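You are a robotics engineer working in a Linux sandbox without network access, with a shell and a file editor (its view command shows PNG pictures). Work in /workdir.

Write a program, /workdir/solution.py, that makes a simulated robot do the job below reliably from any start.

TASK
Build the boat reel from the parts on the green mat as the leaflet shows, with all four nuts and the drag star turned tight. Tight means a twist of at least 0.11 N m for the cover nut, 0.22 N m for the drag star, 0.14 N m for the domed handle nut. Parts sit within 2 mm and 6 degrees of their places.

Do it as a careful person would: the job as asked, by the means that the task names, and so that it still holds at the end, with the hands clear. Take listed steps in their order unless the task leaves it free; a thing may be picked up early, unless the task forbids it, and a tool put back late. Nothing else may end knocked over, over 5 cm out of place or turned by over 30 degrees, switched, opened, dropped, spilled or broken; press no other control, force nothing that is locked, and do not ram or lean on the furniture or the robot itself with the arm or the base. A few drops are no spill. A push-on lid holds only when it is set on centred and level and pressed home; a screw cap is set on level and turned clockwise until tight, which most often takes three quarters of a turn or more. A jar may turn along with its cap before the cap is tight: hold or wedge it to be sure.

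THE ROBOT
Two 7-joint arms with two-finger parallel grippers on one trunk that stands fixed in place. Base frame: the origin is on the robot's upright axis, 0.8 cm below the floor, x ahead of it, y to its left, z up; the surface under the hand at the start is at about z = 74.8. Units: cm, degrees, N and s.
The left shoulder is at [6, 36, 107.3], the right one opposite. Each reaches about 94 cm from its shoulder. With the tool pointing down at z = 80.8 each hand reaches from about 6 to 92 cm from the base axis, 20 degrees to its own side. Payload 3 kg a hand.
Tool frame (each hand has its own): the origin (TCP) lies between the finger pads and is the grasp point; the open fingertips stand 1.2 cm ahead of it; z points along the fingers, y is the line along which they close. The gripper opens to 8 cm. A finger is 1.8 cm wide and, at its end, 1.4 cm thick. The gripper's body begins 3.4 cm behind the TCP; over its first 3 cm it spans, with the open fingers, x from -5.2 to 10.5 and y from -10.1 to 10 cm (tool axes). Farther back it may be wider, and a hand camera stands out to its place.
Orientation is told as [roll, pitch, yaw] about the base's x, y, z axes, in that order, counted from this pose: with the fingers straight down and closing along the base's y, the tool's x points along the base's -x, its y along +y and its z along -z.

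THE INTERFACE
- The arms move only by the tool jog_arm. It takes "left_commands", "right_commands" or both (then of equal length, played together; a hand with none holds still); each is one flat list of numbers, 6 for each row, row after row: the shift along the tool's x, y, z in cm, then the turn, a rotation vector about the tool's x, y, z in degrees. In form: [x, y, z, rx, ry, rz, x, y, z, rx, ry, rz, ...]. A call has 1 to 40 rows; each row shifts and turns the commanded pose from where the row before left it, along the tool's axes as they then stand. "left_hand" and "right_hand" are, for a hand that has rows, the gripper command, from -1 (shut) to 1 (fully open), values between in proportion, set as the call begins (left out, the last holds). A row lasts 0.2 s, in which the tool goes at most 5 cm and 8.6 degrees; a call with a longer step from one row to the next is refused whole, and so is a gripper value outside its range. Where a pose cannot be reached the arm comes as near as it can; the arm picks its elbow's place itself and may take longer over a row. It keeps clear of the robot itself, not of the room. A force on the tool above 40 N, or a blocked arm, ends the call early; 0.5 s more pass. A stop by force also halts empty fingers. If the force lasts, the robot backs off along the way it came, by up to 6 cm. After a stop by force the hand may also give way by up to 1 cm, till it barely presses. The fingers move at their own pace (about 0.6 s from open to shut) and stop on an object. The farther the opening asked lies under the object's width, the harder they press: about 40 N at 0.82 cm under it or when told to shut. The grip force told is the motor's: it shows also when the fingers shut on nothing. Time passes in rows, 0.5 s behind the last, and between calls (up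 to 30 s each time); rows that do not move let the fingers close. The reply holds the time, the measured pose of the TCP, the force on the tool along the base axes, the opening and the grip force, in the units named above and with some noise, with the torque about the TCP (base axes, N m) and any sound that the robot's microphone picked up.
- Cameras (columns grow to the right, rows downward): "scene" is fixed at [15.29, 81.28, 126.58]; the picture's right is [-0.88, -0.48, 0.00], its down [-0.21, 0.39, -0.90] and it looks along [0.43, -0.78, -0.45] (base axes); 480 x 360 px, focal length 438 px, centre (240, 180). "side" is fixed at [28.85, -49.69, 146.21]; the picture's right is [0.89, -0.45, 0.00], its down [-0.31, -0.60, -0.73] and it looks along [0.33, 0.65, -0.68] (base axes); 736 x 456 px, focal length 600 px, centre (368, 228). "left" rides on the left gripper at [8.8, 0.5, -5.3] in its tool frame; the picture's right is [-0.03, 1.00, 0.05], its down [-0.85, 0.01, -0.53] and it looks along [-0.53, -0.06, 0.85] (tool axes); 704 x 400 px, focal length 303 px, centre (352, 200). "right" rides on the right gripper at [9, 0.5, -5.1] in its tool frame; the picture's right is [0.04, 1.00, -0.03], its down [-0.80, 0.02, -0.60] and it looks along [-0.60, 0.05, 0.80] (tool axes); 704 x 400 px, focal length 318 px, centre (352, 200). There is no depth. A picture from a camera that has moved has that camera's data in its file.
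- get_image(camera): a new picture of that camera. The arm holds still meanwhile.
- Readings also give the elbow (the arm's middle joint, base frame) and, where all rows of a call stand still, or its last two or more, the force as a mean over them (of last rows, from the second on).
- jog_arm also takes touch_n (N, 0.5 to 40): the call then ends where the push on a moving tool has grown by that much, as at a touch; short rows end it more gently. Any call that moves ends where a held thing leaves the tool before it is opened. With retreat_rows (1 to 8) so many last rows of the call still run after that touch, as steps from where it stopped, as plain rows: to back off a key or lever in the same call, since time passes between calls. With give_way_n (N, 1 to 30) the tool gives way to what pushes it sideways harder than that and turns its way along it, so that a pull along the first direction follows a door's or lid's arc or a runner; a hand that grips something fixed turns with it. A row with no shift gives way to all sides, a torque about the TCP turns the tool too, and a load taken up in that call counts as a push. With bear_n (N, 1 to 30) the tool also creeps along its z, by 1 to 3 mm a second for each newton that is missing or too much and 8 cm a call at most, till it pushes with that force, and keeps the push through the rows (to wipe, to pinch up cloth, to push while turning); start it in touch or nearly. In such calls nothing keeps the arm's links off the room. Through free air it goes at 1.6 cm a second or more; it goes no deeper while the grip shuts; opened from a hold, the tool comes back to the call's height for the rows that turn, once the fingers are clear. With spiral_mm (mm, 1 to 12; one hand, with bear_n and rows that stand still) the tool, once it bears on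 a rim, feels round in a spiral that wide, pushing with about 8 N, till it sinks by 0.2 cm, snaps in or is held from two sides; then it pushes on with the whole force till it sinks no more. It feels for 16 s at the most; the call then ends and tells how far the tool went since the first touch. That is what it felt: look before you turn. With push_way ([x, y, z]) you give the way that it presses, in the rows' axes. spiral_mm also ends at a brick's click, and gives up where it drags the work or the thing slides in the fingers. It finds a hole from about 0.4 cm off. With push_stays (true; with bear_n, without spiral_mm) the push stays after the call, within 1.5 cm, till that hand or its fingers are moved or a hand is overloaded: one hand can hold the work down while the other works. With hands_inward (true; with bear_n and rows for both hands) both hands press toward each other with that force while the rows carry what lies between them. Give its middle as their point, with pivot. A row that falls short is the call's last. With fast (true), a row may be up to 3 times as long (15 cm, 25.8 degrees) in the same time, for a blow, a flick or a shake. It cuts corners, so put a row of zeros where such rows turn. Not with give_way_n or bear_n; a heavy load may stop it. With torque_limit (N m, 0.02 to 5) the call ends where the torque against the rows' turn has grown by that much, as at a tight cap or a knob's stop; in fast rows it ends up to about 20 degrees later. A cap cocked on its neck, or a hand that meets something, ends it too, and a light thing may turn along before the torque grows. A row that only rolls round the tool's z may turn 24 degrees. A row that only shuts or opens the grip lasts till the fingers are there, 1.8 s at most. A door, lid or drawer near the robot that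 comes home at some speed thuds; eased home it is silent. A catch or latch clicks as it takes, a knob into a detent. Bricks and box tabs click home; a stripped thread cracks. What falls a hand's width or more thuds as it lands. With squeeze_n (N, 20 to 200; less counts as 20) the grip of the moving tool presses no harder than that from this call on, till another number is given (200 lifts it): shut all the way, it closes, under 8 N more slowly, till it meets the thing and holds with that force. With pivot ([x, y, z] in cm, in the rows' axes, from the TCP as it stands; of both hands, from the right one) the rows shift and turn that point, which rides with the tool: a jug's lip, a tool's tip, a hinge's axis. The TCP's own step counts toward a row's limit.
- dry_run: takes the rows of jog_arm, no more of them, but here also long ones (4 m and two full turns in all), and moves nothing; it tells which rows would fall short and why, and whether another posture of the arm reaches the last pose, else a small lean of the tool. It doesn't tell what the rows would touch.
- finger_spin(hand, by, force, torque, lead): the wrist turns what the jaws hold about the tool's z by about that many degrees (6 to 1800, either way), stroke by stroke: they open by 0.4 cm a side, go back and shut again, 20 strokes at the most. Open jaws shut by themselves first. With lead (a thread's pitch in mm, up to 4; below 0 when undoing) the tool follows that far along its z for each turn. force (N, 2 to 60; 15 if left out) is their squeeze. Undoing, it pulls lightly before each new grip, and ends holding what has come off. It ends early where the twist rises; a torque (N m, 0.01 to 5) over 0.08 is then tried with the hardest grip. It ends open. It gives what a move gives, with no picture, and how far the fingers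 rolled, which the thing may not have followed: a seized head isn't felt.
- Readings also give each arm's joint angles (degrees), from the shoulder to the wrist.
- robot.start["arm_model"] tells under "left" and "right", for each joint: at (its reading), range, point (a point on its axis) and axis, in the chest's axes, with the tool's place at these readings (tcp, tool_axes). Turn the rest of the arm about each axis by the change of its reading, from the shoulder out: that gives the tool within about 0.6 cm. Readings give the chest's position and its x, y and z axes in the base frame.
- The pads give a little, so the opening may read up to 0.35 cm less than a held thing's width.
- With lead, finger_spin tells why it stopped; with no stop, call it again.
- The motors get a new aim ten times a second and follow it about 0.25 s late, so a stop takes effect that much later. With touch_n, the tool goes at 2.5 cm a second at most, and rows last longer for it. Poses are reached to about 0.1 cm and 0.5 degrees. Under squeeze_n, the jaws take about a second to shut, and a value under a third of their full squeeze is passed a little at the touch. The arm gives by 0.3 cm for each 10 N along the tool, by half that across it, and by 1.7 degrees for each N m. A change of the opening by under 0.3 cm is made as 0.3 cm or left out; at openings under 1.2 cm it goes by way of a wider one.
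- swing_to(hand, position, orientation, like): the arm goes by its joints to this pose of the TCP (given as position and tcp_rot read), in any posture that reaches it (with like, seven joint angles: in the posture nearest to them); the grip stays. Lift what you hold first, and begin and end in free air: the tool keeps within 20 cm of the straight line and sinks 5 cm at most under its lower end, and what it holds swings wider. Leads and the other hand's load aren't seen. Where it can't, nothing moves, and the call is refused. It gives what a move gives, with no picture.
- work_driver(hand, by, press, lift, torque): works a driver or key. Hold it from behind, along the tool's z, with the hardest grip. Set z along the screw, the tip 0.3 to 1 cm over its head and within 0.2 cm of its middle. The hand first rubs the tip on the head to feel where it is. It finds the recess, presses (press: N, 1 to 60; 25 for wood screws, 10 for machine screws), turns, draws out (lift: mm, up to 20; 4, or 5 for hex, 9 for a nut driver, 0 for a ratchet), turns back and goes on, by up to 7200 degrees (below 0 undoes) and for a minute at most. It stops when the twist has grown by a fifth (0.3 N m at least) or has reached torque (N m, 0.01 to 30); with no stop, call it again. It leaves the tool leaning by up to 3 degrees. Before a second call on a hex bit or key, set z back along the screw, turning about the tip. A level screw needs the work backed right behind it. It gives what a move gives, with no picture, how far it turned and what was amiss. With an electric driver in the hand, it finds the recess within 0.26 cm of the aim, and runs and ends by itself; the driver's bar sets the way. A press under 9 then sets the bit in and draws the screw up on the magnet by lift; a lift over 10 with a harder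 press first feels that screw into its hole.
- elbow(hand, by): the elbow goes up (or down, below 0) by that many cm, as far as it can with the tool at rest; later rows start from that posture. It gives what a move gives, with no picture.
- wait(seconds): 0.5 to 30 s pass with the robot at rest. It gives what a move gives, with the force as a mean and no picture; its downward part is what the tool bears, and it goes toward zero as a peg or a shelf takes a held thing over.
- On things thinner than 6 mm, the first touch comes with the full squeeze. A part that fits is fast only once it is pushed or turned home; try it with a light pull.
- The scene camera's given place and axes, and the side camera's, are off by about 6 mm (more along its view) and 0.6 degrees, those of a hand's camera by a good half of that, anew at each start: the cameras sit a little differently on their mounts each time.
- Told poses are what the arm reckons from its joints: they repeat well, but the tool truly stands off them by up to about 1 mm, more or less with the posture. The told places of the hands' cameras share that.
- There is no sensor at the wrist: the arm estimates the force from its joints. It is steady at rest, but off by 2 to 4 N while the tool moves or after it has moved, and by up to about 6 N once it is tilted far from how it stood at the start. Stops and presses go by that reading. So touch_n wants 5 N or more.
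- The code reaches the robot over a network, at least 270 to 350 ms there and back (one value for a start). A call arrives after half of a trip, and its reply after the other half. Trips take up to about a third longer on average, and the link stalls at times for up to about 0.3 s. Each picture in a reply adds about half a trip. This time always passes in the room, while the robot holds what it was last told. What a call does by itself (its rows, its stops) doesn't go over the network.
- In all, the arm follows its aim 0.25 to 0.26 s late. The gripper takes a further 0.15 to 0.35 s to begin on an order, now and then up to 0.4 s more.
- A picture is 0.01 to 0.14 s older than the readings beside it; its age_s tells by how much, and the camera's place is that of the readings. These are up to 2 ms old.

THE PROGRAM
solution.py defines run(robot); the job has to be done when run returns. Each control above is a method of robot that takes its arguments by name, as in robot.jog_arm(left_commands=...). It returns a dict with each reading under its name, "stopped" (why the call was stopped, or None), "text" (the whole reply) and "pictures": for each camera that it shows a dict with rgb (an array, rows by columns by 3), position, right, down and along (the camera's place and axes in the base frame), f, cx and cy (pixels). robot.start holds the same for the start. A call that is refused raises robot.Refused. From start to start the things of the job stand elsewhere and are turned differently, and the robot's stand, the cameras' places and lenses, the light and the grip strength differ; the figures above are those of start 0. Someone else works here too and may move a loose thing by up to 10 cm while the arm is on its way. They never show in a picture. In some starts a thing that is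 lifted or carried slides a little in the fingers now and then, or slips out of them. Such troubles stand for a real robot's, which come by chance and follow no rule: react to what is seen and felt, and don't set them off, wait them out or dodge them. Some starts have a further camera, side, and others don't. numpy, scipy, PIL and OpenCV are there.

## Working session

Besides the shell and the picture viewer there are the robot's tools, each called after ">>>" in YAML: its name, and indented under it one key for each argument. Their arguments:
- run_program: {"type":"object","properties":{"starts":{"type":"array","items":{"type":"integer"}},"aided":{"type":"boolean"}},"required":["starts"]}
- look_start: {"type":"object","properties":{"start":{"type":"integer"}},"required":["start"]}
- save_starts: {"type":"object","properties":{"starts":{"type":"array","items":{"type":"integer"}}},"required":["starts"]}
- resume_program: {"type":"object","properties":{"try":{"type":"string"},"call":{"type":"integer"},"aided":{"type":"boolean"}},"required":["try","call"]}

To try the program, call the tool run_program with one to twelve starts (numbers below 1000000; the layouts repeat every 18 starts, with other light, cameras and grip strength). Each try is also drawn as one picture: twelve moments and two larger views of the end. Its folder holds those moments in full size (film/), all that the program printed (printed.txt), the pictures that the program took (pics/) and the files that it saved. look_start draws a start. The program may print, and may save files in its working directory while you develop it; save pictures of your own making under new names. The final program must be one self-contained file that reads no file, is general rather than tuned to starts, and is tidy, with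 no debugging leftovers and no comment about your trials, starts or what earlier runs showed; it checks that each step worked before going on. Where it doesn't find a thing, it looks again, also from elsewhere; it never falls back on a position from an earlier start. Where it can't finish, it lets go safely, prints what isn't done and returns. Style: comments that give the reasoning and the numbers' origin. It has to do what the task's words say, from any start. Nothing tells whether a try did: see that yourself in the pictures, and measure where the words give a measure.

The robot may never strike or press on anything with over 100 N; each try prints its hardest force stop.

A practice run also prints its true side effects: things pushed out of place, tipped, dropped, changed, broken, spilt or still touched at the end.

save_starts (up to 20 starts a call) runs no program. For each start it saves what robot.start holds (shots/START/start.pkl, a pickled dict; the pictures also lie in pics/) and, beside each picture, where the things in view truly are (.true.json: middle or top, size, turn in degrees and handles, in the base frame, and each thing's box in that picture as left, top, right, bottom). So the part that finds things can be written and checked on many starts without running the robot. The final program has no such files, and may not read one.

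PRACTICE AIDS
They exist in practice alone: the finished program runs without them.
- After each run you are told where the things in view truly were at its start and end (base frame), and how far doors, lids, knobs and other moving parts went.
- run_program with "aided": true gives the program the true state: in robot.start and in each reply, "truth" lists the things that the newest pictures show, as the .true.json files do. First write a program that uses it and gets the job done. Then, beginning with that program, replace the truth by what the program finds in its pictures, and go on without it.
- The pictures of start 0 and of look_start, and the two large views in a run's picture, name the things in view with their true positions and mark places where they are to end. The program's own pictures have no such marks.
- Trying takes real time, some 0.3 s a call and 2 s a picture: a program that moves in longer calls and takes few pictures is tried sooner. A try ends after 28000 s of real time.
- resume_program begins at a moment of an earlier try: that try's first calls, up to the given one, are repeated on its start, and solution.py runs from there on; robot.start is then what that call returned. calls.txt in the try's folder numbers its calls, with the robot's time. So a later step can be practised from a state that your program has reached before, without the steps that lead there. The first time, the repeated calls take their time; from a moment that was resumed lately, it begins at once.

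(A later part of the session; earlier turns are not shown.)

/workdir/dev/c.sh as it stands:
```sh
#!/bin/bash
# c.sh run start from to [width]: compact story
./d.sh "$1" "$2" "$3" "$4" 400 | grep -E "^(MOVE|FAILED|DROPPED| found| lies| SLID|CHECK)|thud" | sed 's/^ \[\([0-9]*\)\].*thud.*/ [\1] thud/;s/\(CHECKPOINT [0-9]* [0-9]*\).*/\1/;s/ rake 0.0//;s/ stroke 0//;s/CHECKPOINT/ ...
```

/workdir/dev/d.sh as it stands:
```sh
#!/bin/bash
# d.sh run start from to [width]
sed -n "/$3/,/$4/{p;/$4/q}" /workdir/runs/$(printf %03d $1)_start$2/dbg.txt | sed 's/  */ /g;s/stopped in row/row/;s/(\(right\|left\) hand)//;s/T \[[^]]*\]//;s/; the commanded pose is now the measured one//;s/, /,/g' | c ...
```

>>> run_program:
  starts: [154,156,157,158,161,162,163,164,165,167,169,170]

```text
start 154: the program ran to its end; ended at 1970 s after 672 calls; force stops 0; side effects: none; picture: runs/048_start154/film.png
truly, at the start (base frame, cm): red sealed bearing middle [62.7, 22.9, 73.8], turned -54.0 degrees; boat reel spool middle [68.1, -8.9, 77.1], turned -91.0 degrees; gear bridge middle [47.5, 37.3, 76.9], turned 102.0 degrees; pinion gear middle [42.2, 24.0, 74.0], turned -126.0 degrees; dark ratchet wheel middle [69.4, -18.0, 75.5], turned -91.0 degrees; brass drive gear middle [62.4, -0.1, 73.8], turned -101.0 degrees; carbon drag disc middle [61.5, -17.8, 75.4], turned -91.0 degrees; pressure plate middle [41.4, -16.4, 73.7], turned 83.0 degrees; gear cover middle [65.5, 37.1, 75.2], turned 55.0 degrees; white spacer sleeve middle [72.3, 11.1, 74.1], turned 136.0 degrees; twin grip handle middle [55.3, 19.7, 74.8], turned 81.0 degrees; cover nut middle [40.2, -1.1, 73.9], turned -94.0 degrees; cover nut middle [46.5, -9.5, 73.9], turned 142.0 degrees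; cover nut middle [52.5, 6.3, 73.9], turned 2.0 degrees; drag star middle [49.2, -1.5, 73.8], turned 75.0 degrees; domed handle nut middle [77.0, -10.4, 74.0], turned -99.0 degrees
truly, at the end (base frame, cm): red sealed bearing middle [60.5, 8.1, 76.1], turned -39.0 degrees; boat reel spool middle [60.5, 8.1, 79.4], turned 144.0 degrees; gear bridge middle [60.4, 8.1, 84.5], turned -93.0 degrees; pinion gear middle [60.4, 8.1, 82.1], turned -156.0 degrees; dark ratchet wheel middle [57.8, 8.2, 81.6], turned 27.0 degrees; brass drive gear middle [57.8, 8.2, 82.3], turned 116.0 degrees; carbon drag disc middle [57.8, 8.2, 82.8], turned 19.0 degrees; pressure plate middle [57.8, 8.2, 83.4], turned -137.0 degrees; gear cover middle [60.4, 8.1, 83.2], turned -93.0 degrees; white spacer sleeve middle [57.8, 8.2, 84.7], turned 46.0 degrees; twin grip handle middle [57.8, 8.2, 88.3], turned 87.0 degrees; cover nut middle [64.7, 7.9, 84.5], turned -26.0 degrees; cover nut middle [58.9, 12.0, 84.5], turned 46.0 degrees; cover nut middle [58.5, 4.4, 84.5], turned -59.0 degrees; drag star middle [57.6, 8.4, 86.1], turned 132.0 degrees; domed handle nut middle [57.8, 8.2, 88.1], turned -153.0 degrees
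The reel is built.

start 156: the program ran to its end; ended at 2661 s after 933 calls; force stops 1, the hardest at 45 N; side effects: none; picture: runs/048_start156/film.png
truly, at the start (base frame, cm): red sealed bearing middle [76.8, 29.2, 74.5], turned -81.0 degrees; boat reel spool middle [79.1, 15.0, 77.4], turned -150.0 degrees; gear bridge middle [49.8, 31.7, 77.4], turned -26.0 degrees; pinion gear middle [55.0, -10.0, 74.7], turned -99.0 degrees; dark ratchet wheel middle [77.5, -7.5, 76.1], turned -79.0 degrees; brass drive gear middle [43.7, 19.7, 74.5], turned 34.0 degrees; carbon drag disc middle [70.2, -8.9, 76.0], turned -79.0 degrees; pressure plate middle [51.7, -5.7, 74.4], turned 157.0 degrees; gear cover middle [63.9, 38.5, 75.8], turned 168.0 degrees; white spacer sleeve middle [84.6, 3.7, 74.8], turned -12.0 degrees; twin grip handle middle [49.7, 10.5, 75.4], turned 96.0 degrees; cover nut middle [56.3, 2.4, 74.6], turned 66.0 degrees; cover nut middle [52.7, 21.1, 74.6], turned 150.0 degrees; cover nut middle [83.5, -16.7, 74.6], turned -150.0 degrees; drag star middle [57.5, 9.2, 74.5], turned -37.0 degrees; domed handle nut middle [61.2, -2.4, 74.7], turned 96.0 degrees
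truly, at the end (base frame, cm): red sealed bearing middle [65.3, 15.0, 76.7], turned -21.0 degrees; boat reel spool middle [65.2, 15.0, 79.8], turned -90.0 degrees; gear bridge middle [65.2, 15.0, 84.6], turned -78.0 degrees; pinion gear middle [65.2, 15.0, 82.3], turned -59.0 degrees; dark ratchet wheel middle [62.8, 14.4, 81.8], turned -117.0 degrees; brass drive gear middle [62.8, 14.4, 82.5], turned -1.0 degrees; carbon drag disc middle [62.8, 14.4, 83.0], turned 41.0 degrees; pressure plate middle [62.8, 14.5, 83.5], turned 142.0 degrees; gear cover middle [65.2, 15.0, 83.4], turned -78.0 degrees; white spacer sleeve middle [62.8, 14.4, 84.7], turned -157.0 degrees; twin grip handle middle [62.8, 14.4, 88.1], turned 102.0 degrees; cover nut middle [62.8, 18.2, 84.6], turned 113.0 degrees; cover nut middle [69.2, 15.8, 84.6], turned 119.0 degrees; cover nut middle [64.3, 11.1, 84.6], turned 22.0 degrees; drag star middle [62.7, 14.6, 86.1], turned 131.0 degrees; domed handle nut middle [62.8, 14.4, 88.0], turned -160.0 degrees
FAILED cover nut it slipped out of the fingers
FAILED cover nut it slipped out of the fingers
FAILED handle nut it is not where it was seen before
The reel is built.

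start 157: the program ran to its end; ended at 2013 s after 685 calls; force stops 0; side effects: none; picture: runs/048_start157/film.png
truly, at the start (base frame, cm): red sealed bearing middle [48.8, 17.7, 75.5], turned 93.0 degrees; boat reel spool middle [84.3, 0.2, 78.8], turned -73.0 degrees; gear bridge middle [56.7, 26.4, 78.6], turned 101.0 degrees; pinion gear middle [64.0, 0.7, 75.7], turned -83.0 degrees; dark ratchet wheel middle [88.3, -8.0, 77.1], turned -73.0 degrees; brass drive gear middle [54.6, 1.9, 75.5], turned 135.0 degrees; carbon drag disc middle [80.8, -10.4, 77.0], turned -73.0 degrees; pressure plate middle [91.7, -17.0, 75.4], turned 27.0 degrees; gear cover middle [71.0, 34.4, 76.8], turned -39.0 degrees; white spacer sleeve middle [68.8, 1.5, 75.8], turned 19.0 degrees; twin grip handle middle [79.1, 22.7, 76.5], turned 168.0 degrees; cover nut middle [68.1, -21.1, 75.6], turned 100.0 degrees; cover nut middle [60.4, 14.1, 75.6], turned 147.0 degrees; cover nut middle [69.3, -1.9, 75.6], turned -51.0 degrees; drag star middle [61.7, 7.5, 75.5], turned 134.0 degrees; domed handle nut middle [64.1, -16.1, 75.7], turned -3.0 degrees
truly, at the end (base frame, cm): red sealed bearing middle [74.3, 11.9, 77.8], turned -126.0 degrees; boat reel spool middle [74.3, 11.9, 81.1], turned 4.0 degrees; gear bridge middle [74.3, 11.9, 86.2], turned -76.0 degrees; pinion gear middle [74.3, 11.9, 83.8], turned -42.0 degrees; dark ratchet wheel middle [71.8, 11.3, 83.2], turned -111.0 degrees; brass drive gear middle [71.7, 11.3, 83.9], turned -8.0 degrees; carbon drag disc middle [71.8, 11.2, 84.5], turned -71.0 degrees; pressure plate middle [71.8, 11.2, 85.0], turned -176.0 degrees; gear cover middle [74.3, 11.9, 84.9], turned -75.0 degrees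; white spacer sleeve middle [71.8, 11.2, 86.3], turned -174.0 degrees; twin grip handle middle [71.8, 11.2, 89.9], turned 104.0 degrees; cover nut middle [73.5, 7.7, 86.2], turned -30.0 degrees; cover nut middle [71.6, 15.2, 86.2], turned 76.0 degrees; cover nut middle [78.4, 13.0, 86.2], turned -123.0 degrees; drag star middle [71.6, 11.3, 87.7], turned 156.0 degrees; domed handle nut middle [71.8, 11.2, 89.8], turned 103.0 degrees
FAILED cover nut the hand met something on the way down to it
The reel is built.

start 158: the program ran to its end; ended at 1825 s after 631 calls; force stops 0; side effects: none; picture: runs/048_start158/film.png
truly, at the start (base frame, cm): red sealed bearing middle [67.5, 11.3, 75.0], turned 107.0 degrees; boat reel spool middle [67.6, -4.7, 78.2], turned -60.0 degrees; gear bridge middle [39.9, 31.7, 78.1], turned 146.0 degrees; pinion gear middle [72.3, 12.0, 75.3], turned 21.0 degrees; dark ratchet wheel middle [73.1, -11.7, 76.6], turned -60.0 degrees; brass drive gear middle [52.8, 15.6, 75.0], turned 145.0 degrees; carbon drag disc middle [66.4, -15.5, 76.6], turned -60.0 degrees; pressure plate middle [74.9, 6.7, 75.0], turned -61.0 degrees; gear cover middle [62.2, 25.2, 76.4], turned 89.0 degrees; white spacer sleeve middle [62.6, 14.7, 75.3], turned -53.0 degrees; twin grip handle middle [47.1, 5.0, 76.0], turned 41.0 degrees; cover nut middle [44.6, -22.2, 75.1], turned -73.0 degrees; cover nut middle [45.0, -3.8, 75.1], turned 12.0 degrees; cover nut middle [50.8, -1.1, 75.1], turned -23.0 degrees; drag star middle [48.5, -10.6, 75.0], turned -136.0 degrees; domed handle nut middle [40.6, -12.7, 75.2], turned -127.0 degrees
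truly, at the end (base frame, cm): red sealed bearing middle [59.5, 5.5, 77.3], turned 112.0 degrees; boat reel spool middle [59.5, 5.5, 80.6], turned 70.0 degrees; gear bridge middle [59.4, 5.6, 85.5], turned -82.0 degrees; pinion gear middle [59.5, 5.5, 83.2], turned 1.0 degrees; dark ratchet wheel middle [56.9, 5.2, 82.6], turned -22.0 degrees; brass drive gear middle [56.9, 5.2, 83.3], turned 155.0 degrees; carbon drag disc middle [56.9, 5.2, 83.9], turned 41.0 degrees; pressure plate middle [56.9, 5.2, 84.4], turned 169.0 degrees; gear cover middle [59.5, 5.5, 84.3], turned -82.0 degrees; white spacer sleeve middle [56.9, 5.2, 85.6], turned 168.0 degrees; twin grip handle middle [56.9, 5.2, 89.2], turned -82.0 degrees; cover nut middle [63.6, 6.1, 85.5], turned -133.0 degrees; cover nut middle [58.2, 1.6, 85.5], turned -150.0 degrees; cover nut middle [57.2, 9.0, 85.5], turned 13.0 degrees; drag star middle [56.9, 5.0, 87.0], turned -90.0 degrees; domed handle nut middle [56.9, 5.2, 89.0], turned 24.0 degrees
The reel is built.

start 161: the program ran to its end; ended at 1918 s after 650 calls; force stops 0; side effects: none; picture: runs/048_start161/film.png
truly, at the start (base frame, cm): red sealed bearing middle [50.8, -21.3, 74.0], turned 75.0 degrees; boat reel spool middle [51.7, -4.0, 77.0], turned 41.0 degrees; gear bridge middle [52.3, 18.2, 77.1], turned -68.0 degrees; pinion gear middle [67.9, -12.6, 74.2], turned 70.0 degrees; dark ratchet wheel middle [77.8, -28.4, 75.6], turned -84.0 degrees; brass drive gear middle [55.9, 6.5, 74.0], turned -121.0 degrees; carbon drag disc middle [70.2, -29.0, 75.6], turned 87.0 degrees; pressure plate middle [67.8, 10.3, 74.0], turned -140.0 degrees; gear cover middle [69.4, 18.6, 75.4], turned 57.0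 degrees; white spacer sleeve middle [79.5, -12.8, 74.3], turned -90.0 degrees; twin grip handle middle [52.3, -29.0, 75.0], turned -163.0 degrees; cover nut middle [50.8, -13.4, 74.1], turned 174.0 degrees; cover nut middle [45.3, 2.9, 74.1], turned 19.0 degrees; cover nut middle [76.7, 12.2, 74.1], turned 118.0 degrees; drag star middle [58.8, -14.0, 74.0], turned -83.0 degrees; domed handle nut middle [60.2, -20.4, 74.2], turned 35.0 degrees
truly, at the end (base frame, cm): red sealed bearing middle [67.6, -1.9, 76.3], turned -147.0 degrees; boat reel spool middle [67.5, -1.8, 79.6], turned 4.0 degrees; gear bridge middle [67.5, -1.8, 84.5], turned -90.0 degrees; pinion gear middle [67.5, -1.8, 82.2], turned 133.0 degrees; dark ratchet wheel middle [64.9, -1.8, 81.6], turned 14.0 degrees; brass drive gear middle [65.0, -1.8, 82.3], turned -39.0 degrees; carbon drag disc middle [65.0, -1.8, 82.9], turned -161.0 degrees; pressure plate middle [64.9, -1.8, 83.4], turned -34.0 degrees; gear cover middle [67.5, -1.8, 83.3], turned -90.0 degrees; white spacer sleeve middle [65.0, -1.8, 84.7], turned 7.0 degrees; twin grip handle middle [65.0, -1.8, 88.2], turned 89.0 degrees; cover nut middle [71.7, -1.8, 84.5], turned -65.0 degrees; cover nut middle [65.8, -5.6, 84.5], turned -90.0 degrees; cover nut middle [65.8, 1.9, 84.5], turned -11.0 degrees; drag star middle [64.8, -2.0, 86.0], turned -132.0 degrees; domed handle nut middle [64.9, -1.8, 88.0], turned 168.0 degrees
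FAILED cover nut it is not where it was seen before
FAILED handle it slipped out of the fingers
The reel is built.

start 162: the program ran to its end; ended at 1966 s after 674 calls; force stops 0; side effects: none; picture: runs/048_start162/film.png
truly, at the start (base frame, cm): red sealed bearing middle [80.1, 13.3, 75.3], turned 154.0 degrees; boat reel spool middle [66.8, 32.7, 78.5], turned -80.0 degrees; gear bridge middle [41.9, 32.4, 78.5], turned 74.0 degrees; pinion gear middle [47.6, 15.3, 75.6], turned 95.0 degrees; dark ratchet wheel middle [77.2, -10.2, 77.0], turned -80.0 degrees; brass drive gear middle [46.5, 20.3, 75.3], turned 69.0 degrees; carbon drag disc middle [69.3, -11.6, 76.9], turned -80.0 degrees; pressure plate middle [58.5, -4.1, 75.3], turned -13.0 degrees; gear cover middle [63.9, 43.8, 76.7], turned -6.0 degrees; white spacer sleeve middle [76.7, 19.1, 75.7], turned -49.0 degrees; twin grip handle middle [57.0, 28.3, 76.3], turned 164.0 degrees; cover nut middle [46.9, -5.4, 75.4], turned -128.0 degrees; cover nut middle [55.2, 2.7, 75.4], turned 72.0 degrees; cover nut middle [53.8, 20.4, 75.4], turned 71.0 degrees; drag star middle [46.3, 8.8, 75.3], turned 173.0 degrees; domed handle nut middle [52.2, -14.0, 75.6], turned -11.0 degrees
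truly, at the end (base frame, cm): red sealed bearing middle [63.7, 14.1, 77.7], turned -168.0 degrees; boat reel spool middle [63.7, 14.1, 81.1], turned 149.0 degrees; gear bridge middle [63.7, 14.1, 86.2], turned -79.0 degrees; pinion gear middle [63.7, 14.1, 83.8], turned -41.0 degrees; dark ratchet wheel middle [61.1, 13.6, 83.2], turned -114.0 degrees; brass drive gear middle [61.1, 13.6, 83.9], turned 88.0 degrees; carbon drag disc middle [61.1, 13.6, 84.5], turned 28.0 degrees; pressure plate middle [61.1, 13.6, 85.0], turned -10.0 degrees; gear cover middle [63.7, 14.1, 84.9], turned -79.0 degrees; white spacer sleeve middle [61.1, 13.6, 86.3], turned -51.0 degrees; twin grip handle middle [61.1, 13.6, 90.0], turned 100.0 degrees; cover nut middle [67.9, 14.9, 86.2], turned 170.0 degrees; cover nut middle [62.6, 9.9, 86.2], turned 71.0 degrees; cover nut middle [61.2, 17.5, 86.2], turned -47.0 degrees; drag star middle [61.2, 13.8, 87.8], turned 70.0 degrees; domed handle nut middle [61.1, 13.6, 89.8], turned 59.0 degrees
FAILED bridge it slipped out of the fingers
The reel is built.

start 163: the program ran to its end; ended at 2168 s after 725 calls; force stops 0; side effects: none; picture: runs/048_start163/film.png
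truly, at the start (base frame, cm): red sealed bearing middle [78.5, 19.0, 75.3], turned 116.0 degrees; boat reel spool middle [80.5, -5.7, 78.5], turned -59.0 degrees; gear bridge middle [50.0, 27.4, 78.4], turned -68.0 degrees; pinion gear middle [52.4, 8.1, 75.5], turned -88.0 degrees; dark ratchet wheel middle [86.2, -12.6, 76.9], turned -59.0 degrees; brass drive gear middle [46.7, 7.1, 75.3], turned -118.0 degrees; carbon drag disc middle [79.6, -16.5, 76.8], turned -59.0 degrees; pressure plate middle [64.9, -21.0, 75.3], turned 151.0 degrees; gear cover middle [67.3, 37.6, 76.6], turned 83.0 degrees; white spacer sleeve middle [80.3, 10.6, 75.6], turned -106.0 degrees; twin grip handle middle [67.4, 21.9, 76.3], turned 52.0 degrees; cover nut middle [65.1, -13.1, 75.4], turned 112.0 degrees; cover nut middle [59.2, -1.5, 75.4], turned 28.0 degrees; cover nut middle [66.7, -5.0, 75.4], turned 174.0 degrees; drag star middle [55.0, 3.0, 75.3], turned -78.0 degrees; domed handle nut middle [72.8, 1.3, 75.5], turned -76.0 degrees
truly, at the end (base frame, cm): red sealed bearing middle [70.2, 8.3, 77.6], turned 164.0 degrees; boat reel spool middle [70.2, 8.3, 80.8], turned -126.0 degrees; gear bridge middle [70.2, 8.3, 85.7], turned -80.0 degrees; pinion gear middle [70.2, 8.3, 83.4], turned 71.0 degrees; dark ratchet wheel middle [67.7, 7.8, 82.8], turned -89.0 degrees; brass drive gear middle [67.8, 7.9, 83.5], turned -157.0 degrees; carbon drag disc middle [67.7, 7.8, 84.1], turned 54.0 degrees; pressure plate middle [67.7, 7.9, 84.6], turned 54.0 degrees; gear cover middle [70.2, 8.3, 84.5], turned -79.0 degrees; white spacer sleeve middle [67.8, 7.9, 85.8], turned -164.0 degrees; twin grip handle middle [67.8, 7.9, 89.3], turned 100.0 degrees; cover nut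 middle [67.8, 11.6, 85.7], turned 125.0 degrees; cover nut middle [74.3, 9.0, 85.7], turned -26.0 degrees; cover nut middle [69.2, 4.3, 85.7], turned 178.0 degrees; drag star middle [67.5, 8.0, 87.2], turned 158.0 degrees; domed handle nut middle [67.7, 7.9, 89.2], turned -34.0 degrees
FAILED pinion it slipped out of the fingers
FAILED gear cover it slipped out of the fingers
The reel is built.

start 164: the program ran to its end; ended at 2027 s after 646 calls; force stops 0; side effects: none; picture: runs/048_start164/film.png
truly, at the start (base frame, cm): red sealed bearing middle [44.6, -9.0, 74.2], turned -155.0 degrees; boat reel spool middle [70.8, -9.1, 77.5], turned -90.0 degrees; gear bridge middle [42.8, 28.5, 77.3], turned -26.0 degrees; pinion gear middle [52.8, 24.6, 74.5], turned 57.0 degrees; dark ratchet wheel middle [72.2, -18.1, 75.9], turned 87.0 degrees; brass drive gear middle [52.2, 15.1, 74.2], turned -148.0 degrees; carbon drag disc middle [64.3, -18.0, 75.8], turned 101.0 degrees; pressure plate middle [51.0, 14.7, 75.1], turned 112.0 degrees; gear cover middle [66.2, 25.4, 75.6], turned 173.0 degrees; white spacer sleeve middle [75.0, -26.8, 74.6], turned -176.0 degrees; twin grip handle middle [50.4, 6.8, 75.2], turned -158.0 degrees; cover nut middle [41.7, 16.8, 74.3], turned 2.0 degrees; cover nut middle [48.8, 1.4, 74.3], turned -70.0 degrees; cover nut middle [76.5, 7.1, 74.3], turned 97.0 degrees; drag star middle [50.7, -11.1, 74.2], turned 65.0 degrees; domed handle nut middle [49.0, -18.3, 74.4], turned -74.0 degrees
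truly, at the end (base frame, cm): red sealed bearing middle [63.2, 6.3, 76.6], turned -90.0 degrees; boat reel spool middle [63.2, 6.3, 79.8], turned 38.0 degrees; gear bridge middle [63.2, 6.3, 84.9], turned -84.0 degrees; pinion gear middle [63.2, 6.3, 82.5], turned 157.0 degrees; dark ratchet wheel middle [60.6, 6.0, 81.9], turned 180.0 degrees; brass drive gear middle [60.6, 6.0, 82.6], turned -4.0 degrees; carbon drag disc middle [60.6, 6.0, 83.2], turned -140.0 degrees; pressure plate middle [60.6, 6.0, 83.7], turned -170.0 degrees; gear cover middle [63.2, 6.3, 83.6], turned -84.0 degrees; white spacer sleeve middle [60.6, 6.0, 85.0], turned -103.0 degrees; twin grip handle middle [60.6, 6.0, 88.6], turned -84.0 degrees; cover nut middle [61.0, 9.9, 84.9], turned -41.0 degrees; cover nut middle [67.4, 6.7, 84.9], turned 99.0 degrees; cover nut middle [61.8, 2.3, 84.9], turned -41.0 degrees; drag star middle [60.4, 5.9, 86.4], turned -146.0 degrees; domed handle nut middle [60.6, 6.0, 88.4], turned -22.0 degrees
FAILED cover nut it is not where it was seen before
The reel is built.

start 165: the program ran to its end; ended at 1952 s after 677 calls; force stops 0; side effects: none; picture: runs/048_start165/film.png
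truly, at the start (base frame, cm): red sealed bearing middle [58.9, 17.6, 73.6], turned 10.0 degrees; boat reel spool middle [54.8, 5.2, 76.6], turned 123.0 degrees; gear bridge middle [46.4, 19.9, 76.7], turned 51.0 degrees; pinion gear middle [59.4, 12.5, 73.8], turned -115.0 degrees; dark ratchet wheel middle [67.7, -29.0, 75.2], turned -88.0 degrees; brass drive gear middle [41.4, -19.1, 73.6], turned -164.0 degrees; carbon drag disc middle [60.0, -29.3, 75.1], turned -88.0 degrees; pressure plate middle [67.7, 7.3, 73.5], turned -116.0 degrees; gear cover middle [68.6, 17.0, 74.9], turned -106.0 degrees; white spacer sleeve middle [52.4, -9.6, 73.9], turned -73.0 degrees; twin grip handle middle [45.4, -6.3, 74.5], turned -113.0 degrees; cover nut middle [47.5, -16.5, 73.7], turned -67.0 degrees; cover nut middle [51.5, -24.8, 73.7], turned -65.0 degrees; cover nut middle [51.5, -3.1, 73.7], turned 62.0 degrees; drag star middle [70.4, -10.2, 73.6], turned -68.0 degrees; domed handle nut middle [46.7, -26.4, 73.8], turned 10.0 degrees
truly, at the end (base frame, cm): red sealed bearing middle [61.9, -1.6, 75.9], turned 14.0 degrees; boat reel spool middle [61.9, -1.6, 79.2], turned 60.0 degrees; gear bridge middle [61.9, -1.5, 84.2], turned -96.0 degrees; pinion gear middle [62.0, -1.6, 81.8], turned 137.0 degrees; dark ratchet wheel middle [59.4, -1.3, 81.3], turned 41.0 degrees; brass drive gear middle [59.4, -1.3, 81.9], turned 131.0 degrees; carbon drag disc middle [59.4, -1.3, 82.5], turned 29.0 degrees; pressure plate middle [59.4, -1.3, 83.0], turned -153.0 degrees; gear cover middle [61.9, -1.5, 82.9], turned -96.0 degrees; white spacer sleeve middle [59.4, -1.3, 84.3], turned -106.0 degrees; twin grip handle middle [59.4, -1.3, 87.9], turned -96.0 degrees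; cover nut middle [66.1, -2.0, 84.2], turned 30.0 degrees; cover nut middle [59.8, -5.2, 84.2], turned -67.0 degrees; cover nut middle [60.5, 2.3, 84.2], turned -71.0 degrees; drag star middle [59.3, -1.5, 85.7], turned -113.0 degrees; domed handle nut middle [59.4, -1.3, 87.7], turned 175.0 degrees
FAILED drive gear it is not where it was seen before
The reel is built.

start 167: the program ran to its end; ended at 1652 s after 535 calls; force stops 0; side effects: none; picture: runs/048_start167/film.png
truly, at the start (base frame, cm): red sealed bearing middle [38.5, 11.7, 75.3], turned 36.0 degrees; boat reel spool middle [70.2, -6.1, 78.5], turned -88.0 degrees; gear bridge middle [37.1, 31.5, 78.4], turned -46.0 degrees; pinion gear middle [44.3, -19.3, 75.5], turned -47.0 degrees; dark ratchet wheel middle [71.9, -14.8, 76.9], turned -109.0 degrees; brass drive gear middle [37.9, -9.0, 75.3], turned 18.0 degrees; carbon drag disc middle [64.2, -15.0, 76.8], turned 101.0 degrees; pressure plate middle [48.3, -15.0, 75.2], turned 110.0 degrees; gear cover middle [55.2, 27.7, 76.6], turned -52.0 degrees; white spacer sleeve middle [46.7, 30.0, 75.6], turned -92.0 degrees; twin grip handle middle [51.0, 1.3, 76.2], turned -50.0 degrees; cover nut middle [35.8, 3.9, 75.4], turned 105.0 degrees; cover nut middle [76.0, -21.0, 75.4], turned 50.0 degrees; cover nut middle [65.8, 16.1, 75.4], turned 92.0 degrees; drag star middle [39.9, 2.7, 75.3], turned -161.0 degrees; domed handle nut middle [46.2, -6.0, 75.5], turned -40.0 degrees
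truly, at the end (base frame, cm): red sealed bearing middle [57.5, 10.7, 77.6], turned -32.0 degrees; boat reel spool middle [57.5, 10.7, 80.8], turned 37.0 degrees; gear bridge middle [57.5, 10.7, 85.7], turned -86.0 degrees; pinion gear middle [57.5, 10.7, 83.4], turned 110.0 degrees; dark ratchet wheel middle [55.0, 10.5, 82.8], turned -66.0 degrees; brass drive gear middle [55.0, 10.5, 83.5], turned -125.0 degrees; carbon drag disc middle [55.0, 10.5, 84.1], turned 81.0 degrees; pressure plate middle [55.0, 10.5, 84.6], turned -164.0 degrees; gear cover middle [57.5, 10.7, 84.5], turned -86.0 degrees; white spacer sleeve middle [46.7, 30.0, 75.6], turned -92.0 degrees; twin grip handle middle [54.4, -1.7, 76.2], turned -39.0 degrees; cover nut middle [61.6, 10.9, 85.7], turned -44.0 degrees; cover nut middle [76.0, -21.0, 75.4], turned 50.0 degrees; cover nut middle [73.7, 17.4, 75.4], turned 111.0 degrees; drag star middle [39.9, 2.7, 75.3], turned -161.0 degrees; domed handle nut middle [46.2, -6.0, 75.5], turned -40.0 degrees
FAILED cover nut it slipped out of the fingers
FAILED handle it slipped out of the fingers
FAILED bridge it slipped out of the fingers
FAILED cover nut the hand met something on the way down to it
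FAILED cover nut the hand met something on the way down to it
FAILED cover nut the hand met something on the way down to it
FAILED cover nut the hand met something on the way down to it
FAILED cover nut the hand met something on the way down to it
FAILED cover nut the hand met something on the way down to it
Stopped: the hand met something on the way down to it. Not done: cover nut, cover nut, spacer sleeve, drag star, handle, handle nut

start 169: the program ran to its end; ended at 1904 s after 647 calls; force stops 0; side effects: none; picture: runs/048_start169/film.png
truly, at the start (base frame, cm): red sealed bearing middle [54.7, 1.4, 73.6], turned -90.0 degrees; boat reel spool middle [67.7, -14.0, 76.8], turned -68.0 degrees; gear bridge middle [50.9, 24.0, 76.7], turned -26.0 degrees; pinion gear middle [47.2, 13.2, 73.9], turned -175.0 degrees; dark ratchet wheel middle [72.3, -21.8, 75.3], turned -55.0 degrees; brass drive gear middle [51.4, 9.9, 73.6], turned 165.0 degrees; carbon drag disc middle [65.0, -24.5, 75.2], turned 103.0 degrees; pressure plate middle [74.8, 10.7, 73.6], turned -147.0 degrees; gear cover middle [70.8, 30.7, 75.0], turned -141.0 degrees; white spacer sleeve middle [75.8, 14.9, 74.0], turned -165.0 degrees; twin grip handle middle [45.9, -21.3, 74.6], turned 102.0 degrees; cover nut middle [46.8, -1.9, 73.7], turned -47.0 degrees; cover nut middle [43.5, -6.0, 73.7], turned 112.0 degrees; cover nut middle [63.2, 16.9, 73.7], turned -119.0 degrees; drag star middle [56.6, 14.0, 73.6], turned -117.0 degrees; domed handle nut middle [78.9, -0.3, 73.9], turned 8.0 degrees
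truly, at the end (base frame, cm): red sealed bearing middle [65.3, 2.2, 75.9], turned 22.0 degrees; boat reel spool middle [65.3, 2.2, 79.1], turned 23.0 degrees; gear bridge middle [65.3, 2.2, 84.1], turned -97.0 degrees; pinion gear middle [65.3, 2.2, 81.7], turned 41.0 degrees; dark ratchet wheel middle [62.7, 2.5, 81.2], turned 53.0 degrees; brass drive gear middle [62.8, 2.5, 81.9], turned -174.0 degrees; carbon drag disc middle [62.8, 2.5, 82.4], turned -142.0 degrees; pressure plate middle [62.8, 2.5, 83.0], turned -17.0 degrees; gear cover middle [65.3, 2.3, 82.8], turned -97.0 degrees; white spacer sleeve middle [62.8, 2.5, 84.2], turned -165.0 degrees; twin grip handle middle [62.8, 2.5, 87.7], turned 83.0 degrees; cover nut middle [64.0, 6.1, 84.1], turned 17.0 degrees; cover nut middle [63.1, -1.3, 84.1], turned -10.0 degrees; cover nut middle [69.4, 1.7, 84.1], turned -51.0 degrees; drag star middle [62.5, 2.5, 85.6], turned 177.0 degrees; domed handle nut middle [62.7, 2.5, 87.6], turned -70.0 degrees
FAILED bearing it slipped out of the fingers
The reel is built.

start 170: the program ran to its end; ended at 2103 s after 696 calls; force stops 0; side effects: none; picture: runs/048_start170/film.png
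truly, at the start (base frame, cm): red sealed bearing middle [48.4, 3.9, 74.0], turned -7.0 degrees; boat reel spool middle [81.7, -11.6, 77.3], turned -76.0 degrees; gear bridge middle [55.4, 33.9, 77.1], turned -67.0 degrees; pinion gear middle [58.8, -16.2, 74.2], turned 133.0 degrees; dark ratchet wheel middle [85.1, -20.1, 75.7], turned 86.0 degrees; brass drive gear middle [51.9, -13.6, 74.0], turned -133.0 degrees; carbon drag disc middle [77.6, -22.0, 75.6], turned -86.0 degrees; pressure plate middle [50.8, 15.4, 74.0], turned 155.0 degrees; gear cover middle [73.0, 25.6, 75.4], turned -129.0 degrees; white spacer sleeve middle [63.6, -8.3, 74.3], turned -74.0 degrees; twin grip handle middle [54.2, -3.6, 75.0], turned -54.0 degrees; cover nut middle [85.5, 2.4, 74.1], turned 131.0 degrees; cover nut middle [59.5, -22.9, 74.1], turned -3.0 degrees; cover nut middle [50.8, 18.0, 74.1], turned 108.0 degrees; drag star middle [84.3, 9.6, 74.0], turned -74.0 degrees; domed handle nut middle [55.7, 3.0, 74.2], turned 93.0 degrees
truly, at the end (base frame, cm): red sealed bearing middle [70.7, 4.5, 76.3], turned 144.0 degrees; boat reel spool middle [70.7, 4.5, 79.6], turned -139.0 degrees; gear bridge middle [70.7, 4.5, 84.7], turned -85.0 degrees; pinion gear middle [70.7, 4.5, 82.3], turned 160.0 degrees; dark ratchet wheel middle [68.1, 4.2, 81.7], turned 55.0 degrees; brass drive gear middle [68.1, 4.2, 82.4], turned 10.0 degrees; carbon drag disc middle [68.1, 4.3, 83.0], turned 32.0 degrees; pressure plate middle [68.1, 4.2, 83.5], turned -113.0 degrees; gear cover middle [70.7, 4.5, 83.4], turned -85.0 degrees; white spacer sleeve middle [68.1, 4.3, 84.8], turned 39.0 degrees; twin grip handle middle [68.1, 4.3, 88.4], turned -85.0 degrees; cover nut middle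 [69.3, 0.5, 84.7], turned -5.0 degrees; cover nut middle [68.6, 8.1, 84.7], turned 120.0 degrees; cover nut middle [74.9, 4.9, 84.7], turned 166.0 degrees; drag star middle [67.8, 4.2, 86.2], turned -167.0 degrees; domed handle nut middle [68.1, 4.2, 88.2], turned 177.0 degrees
The reel is built.
```

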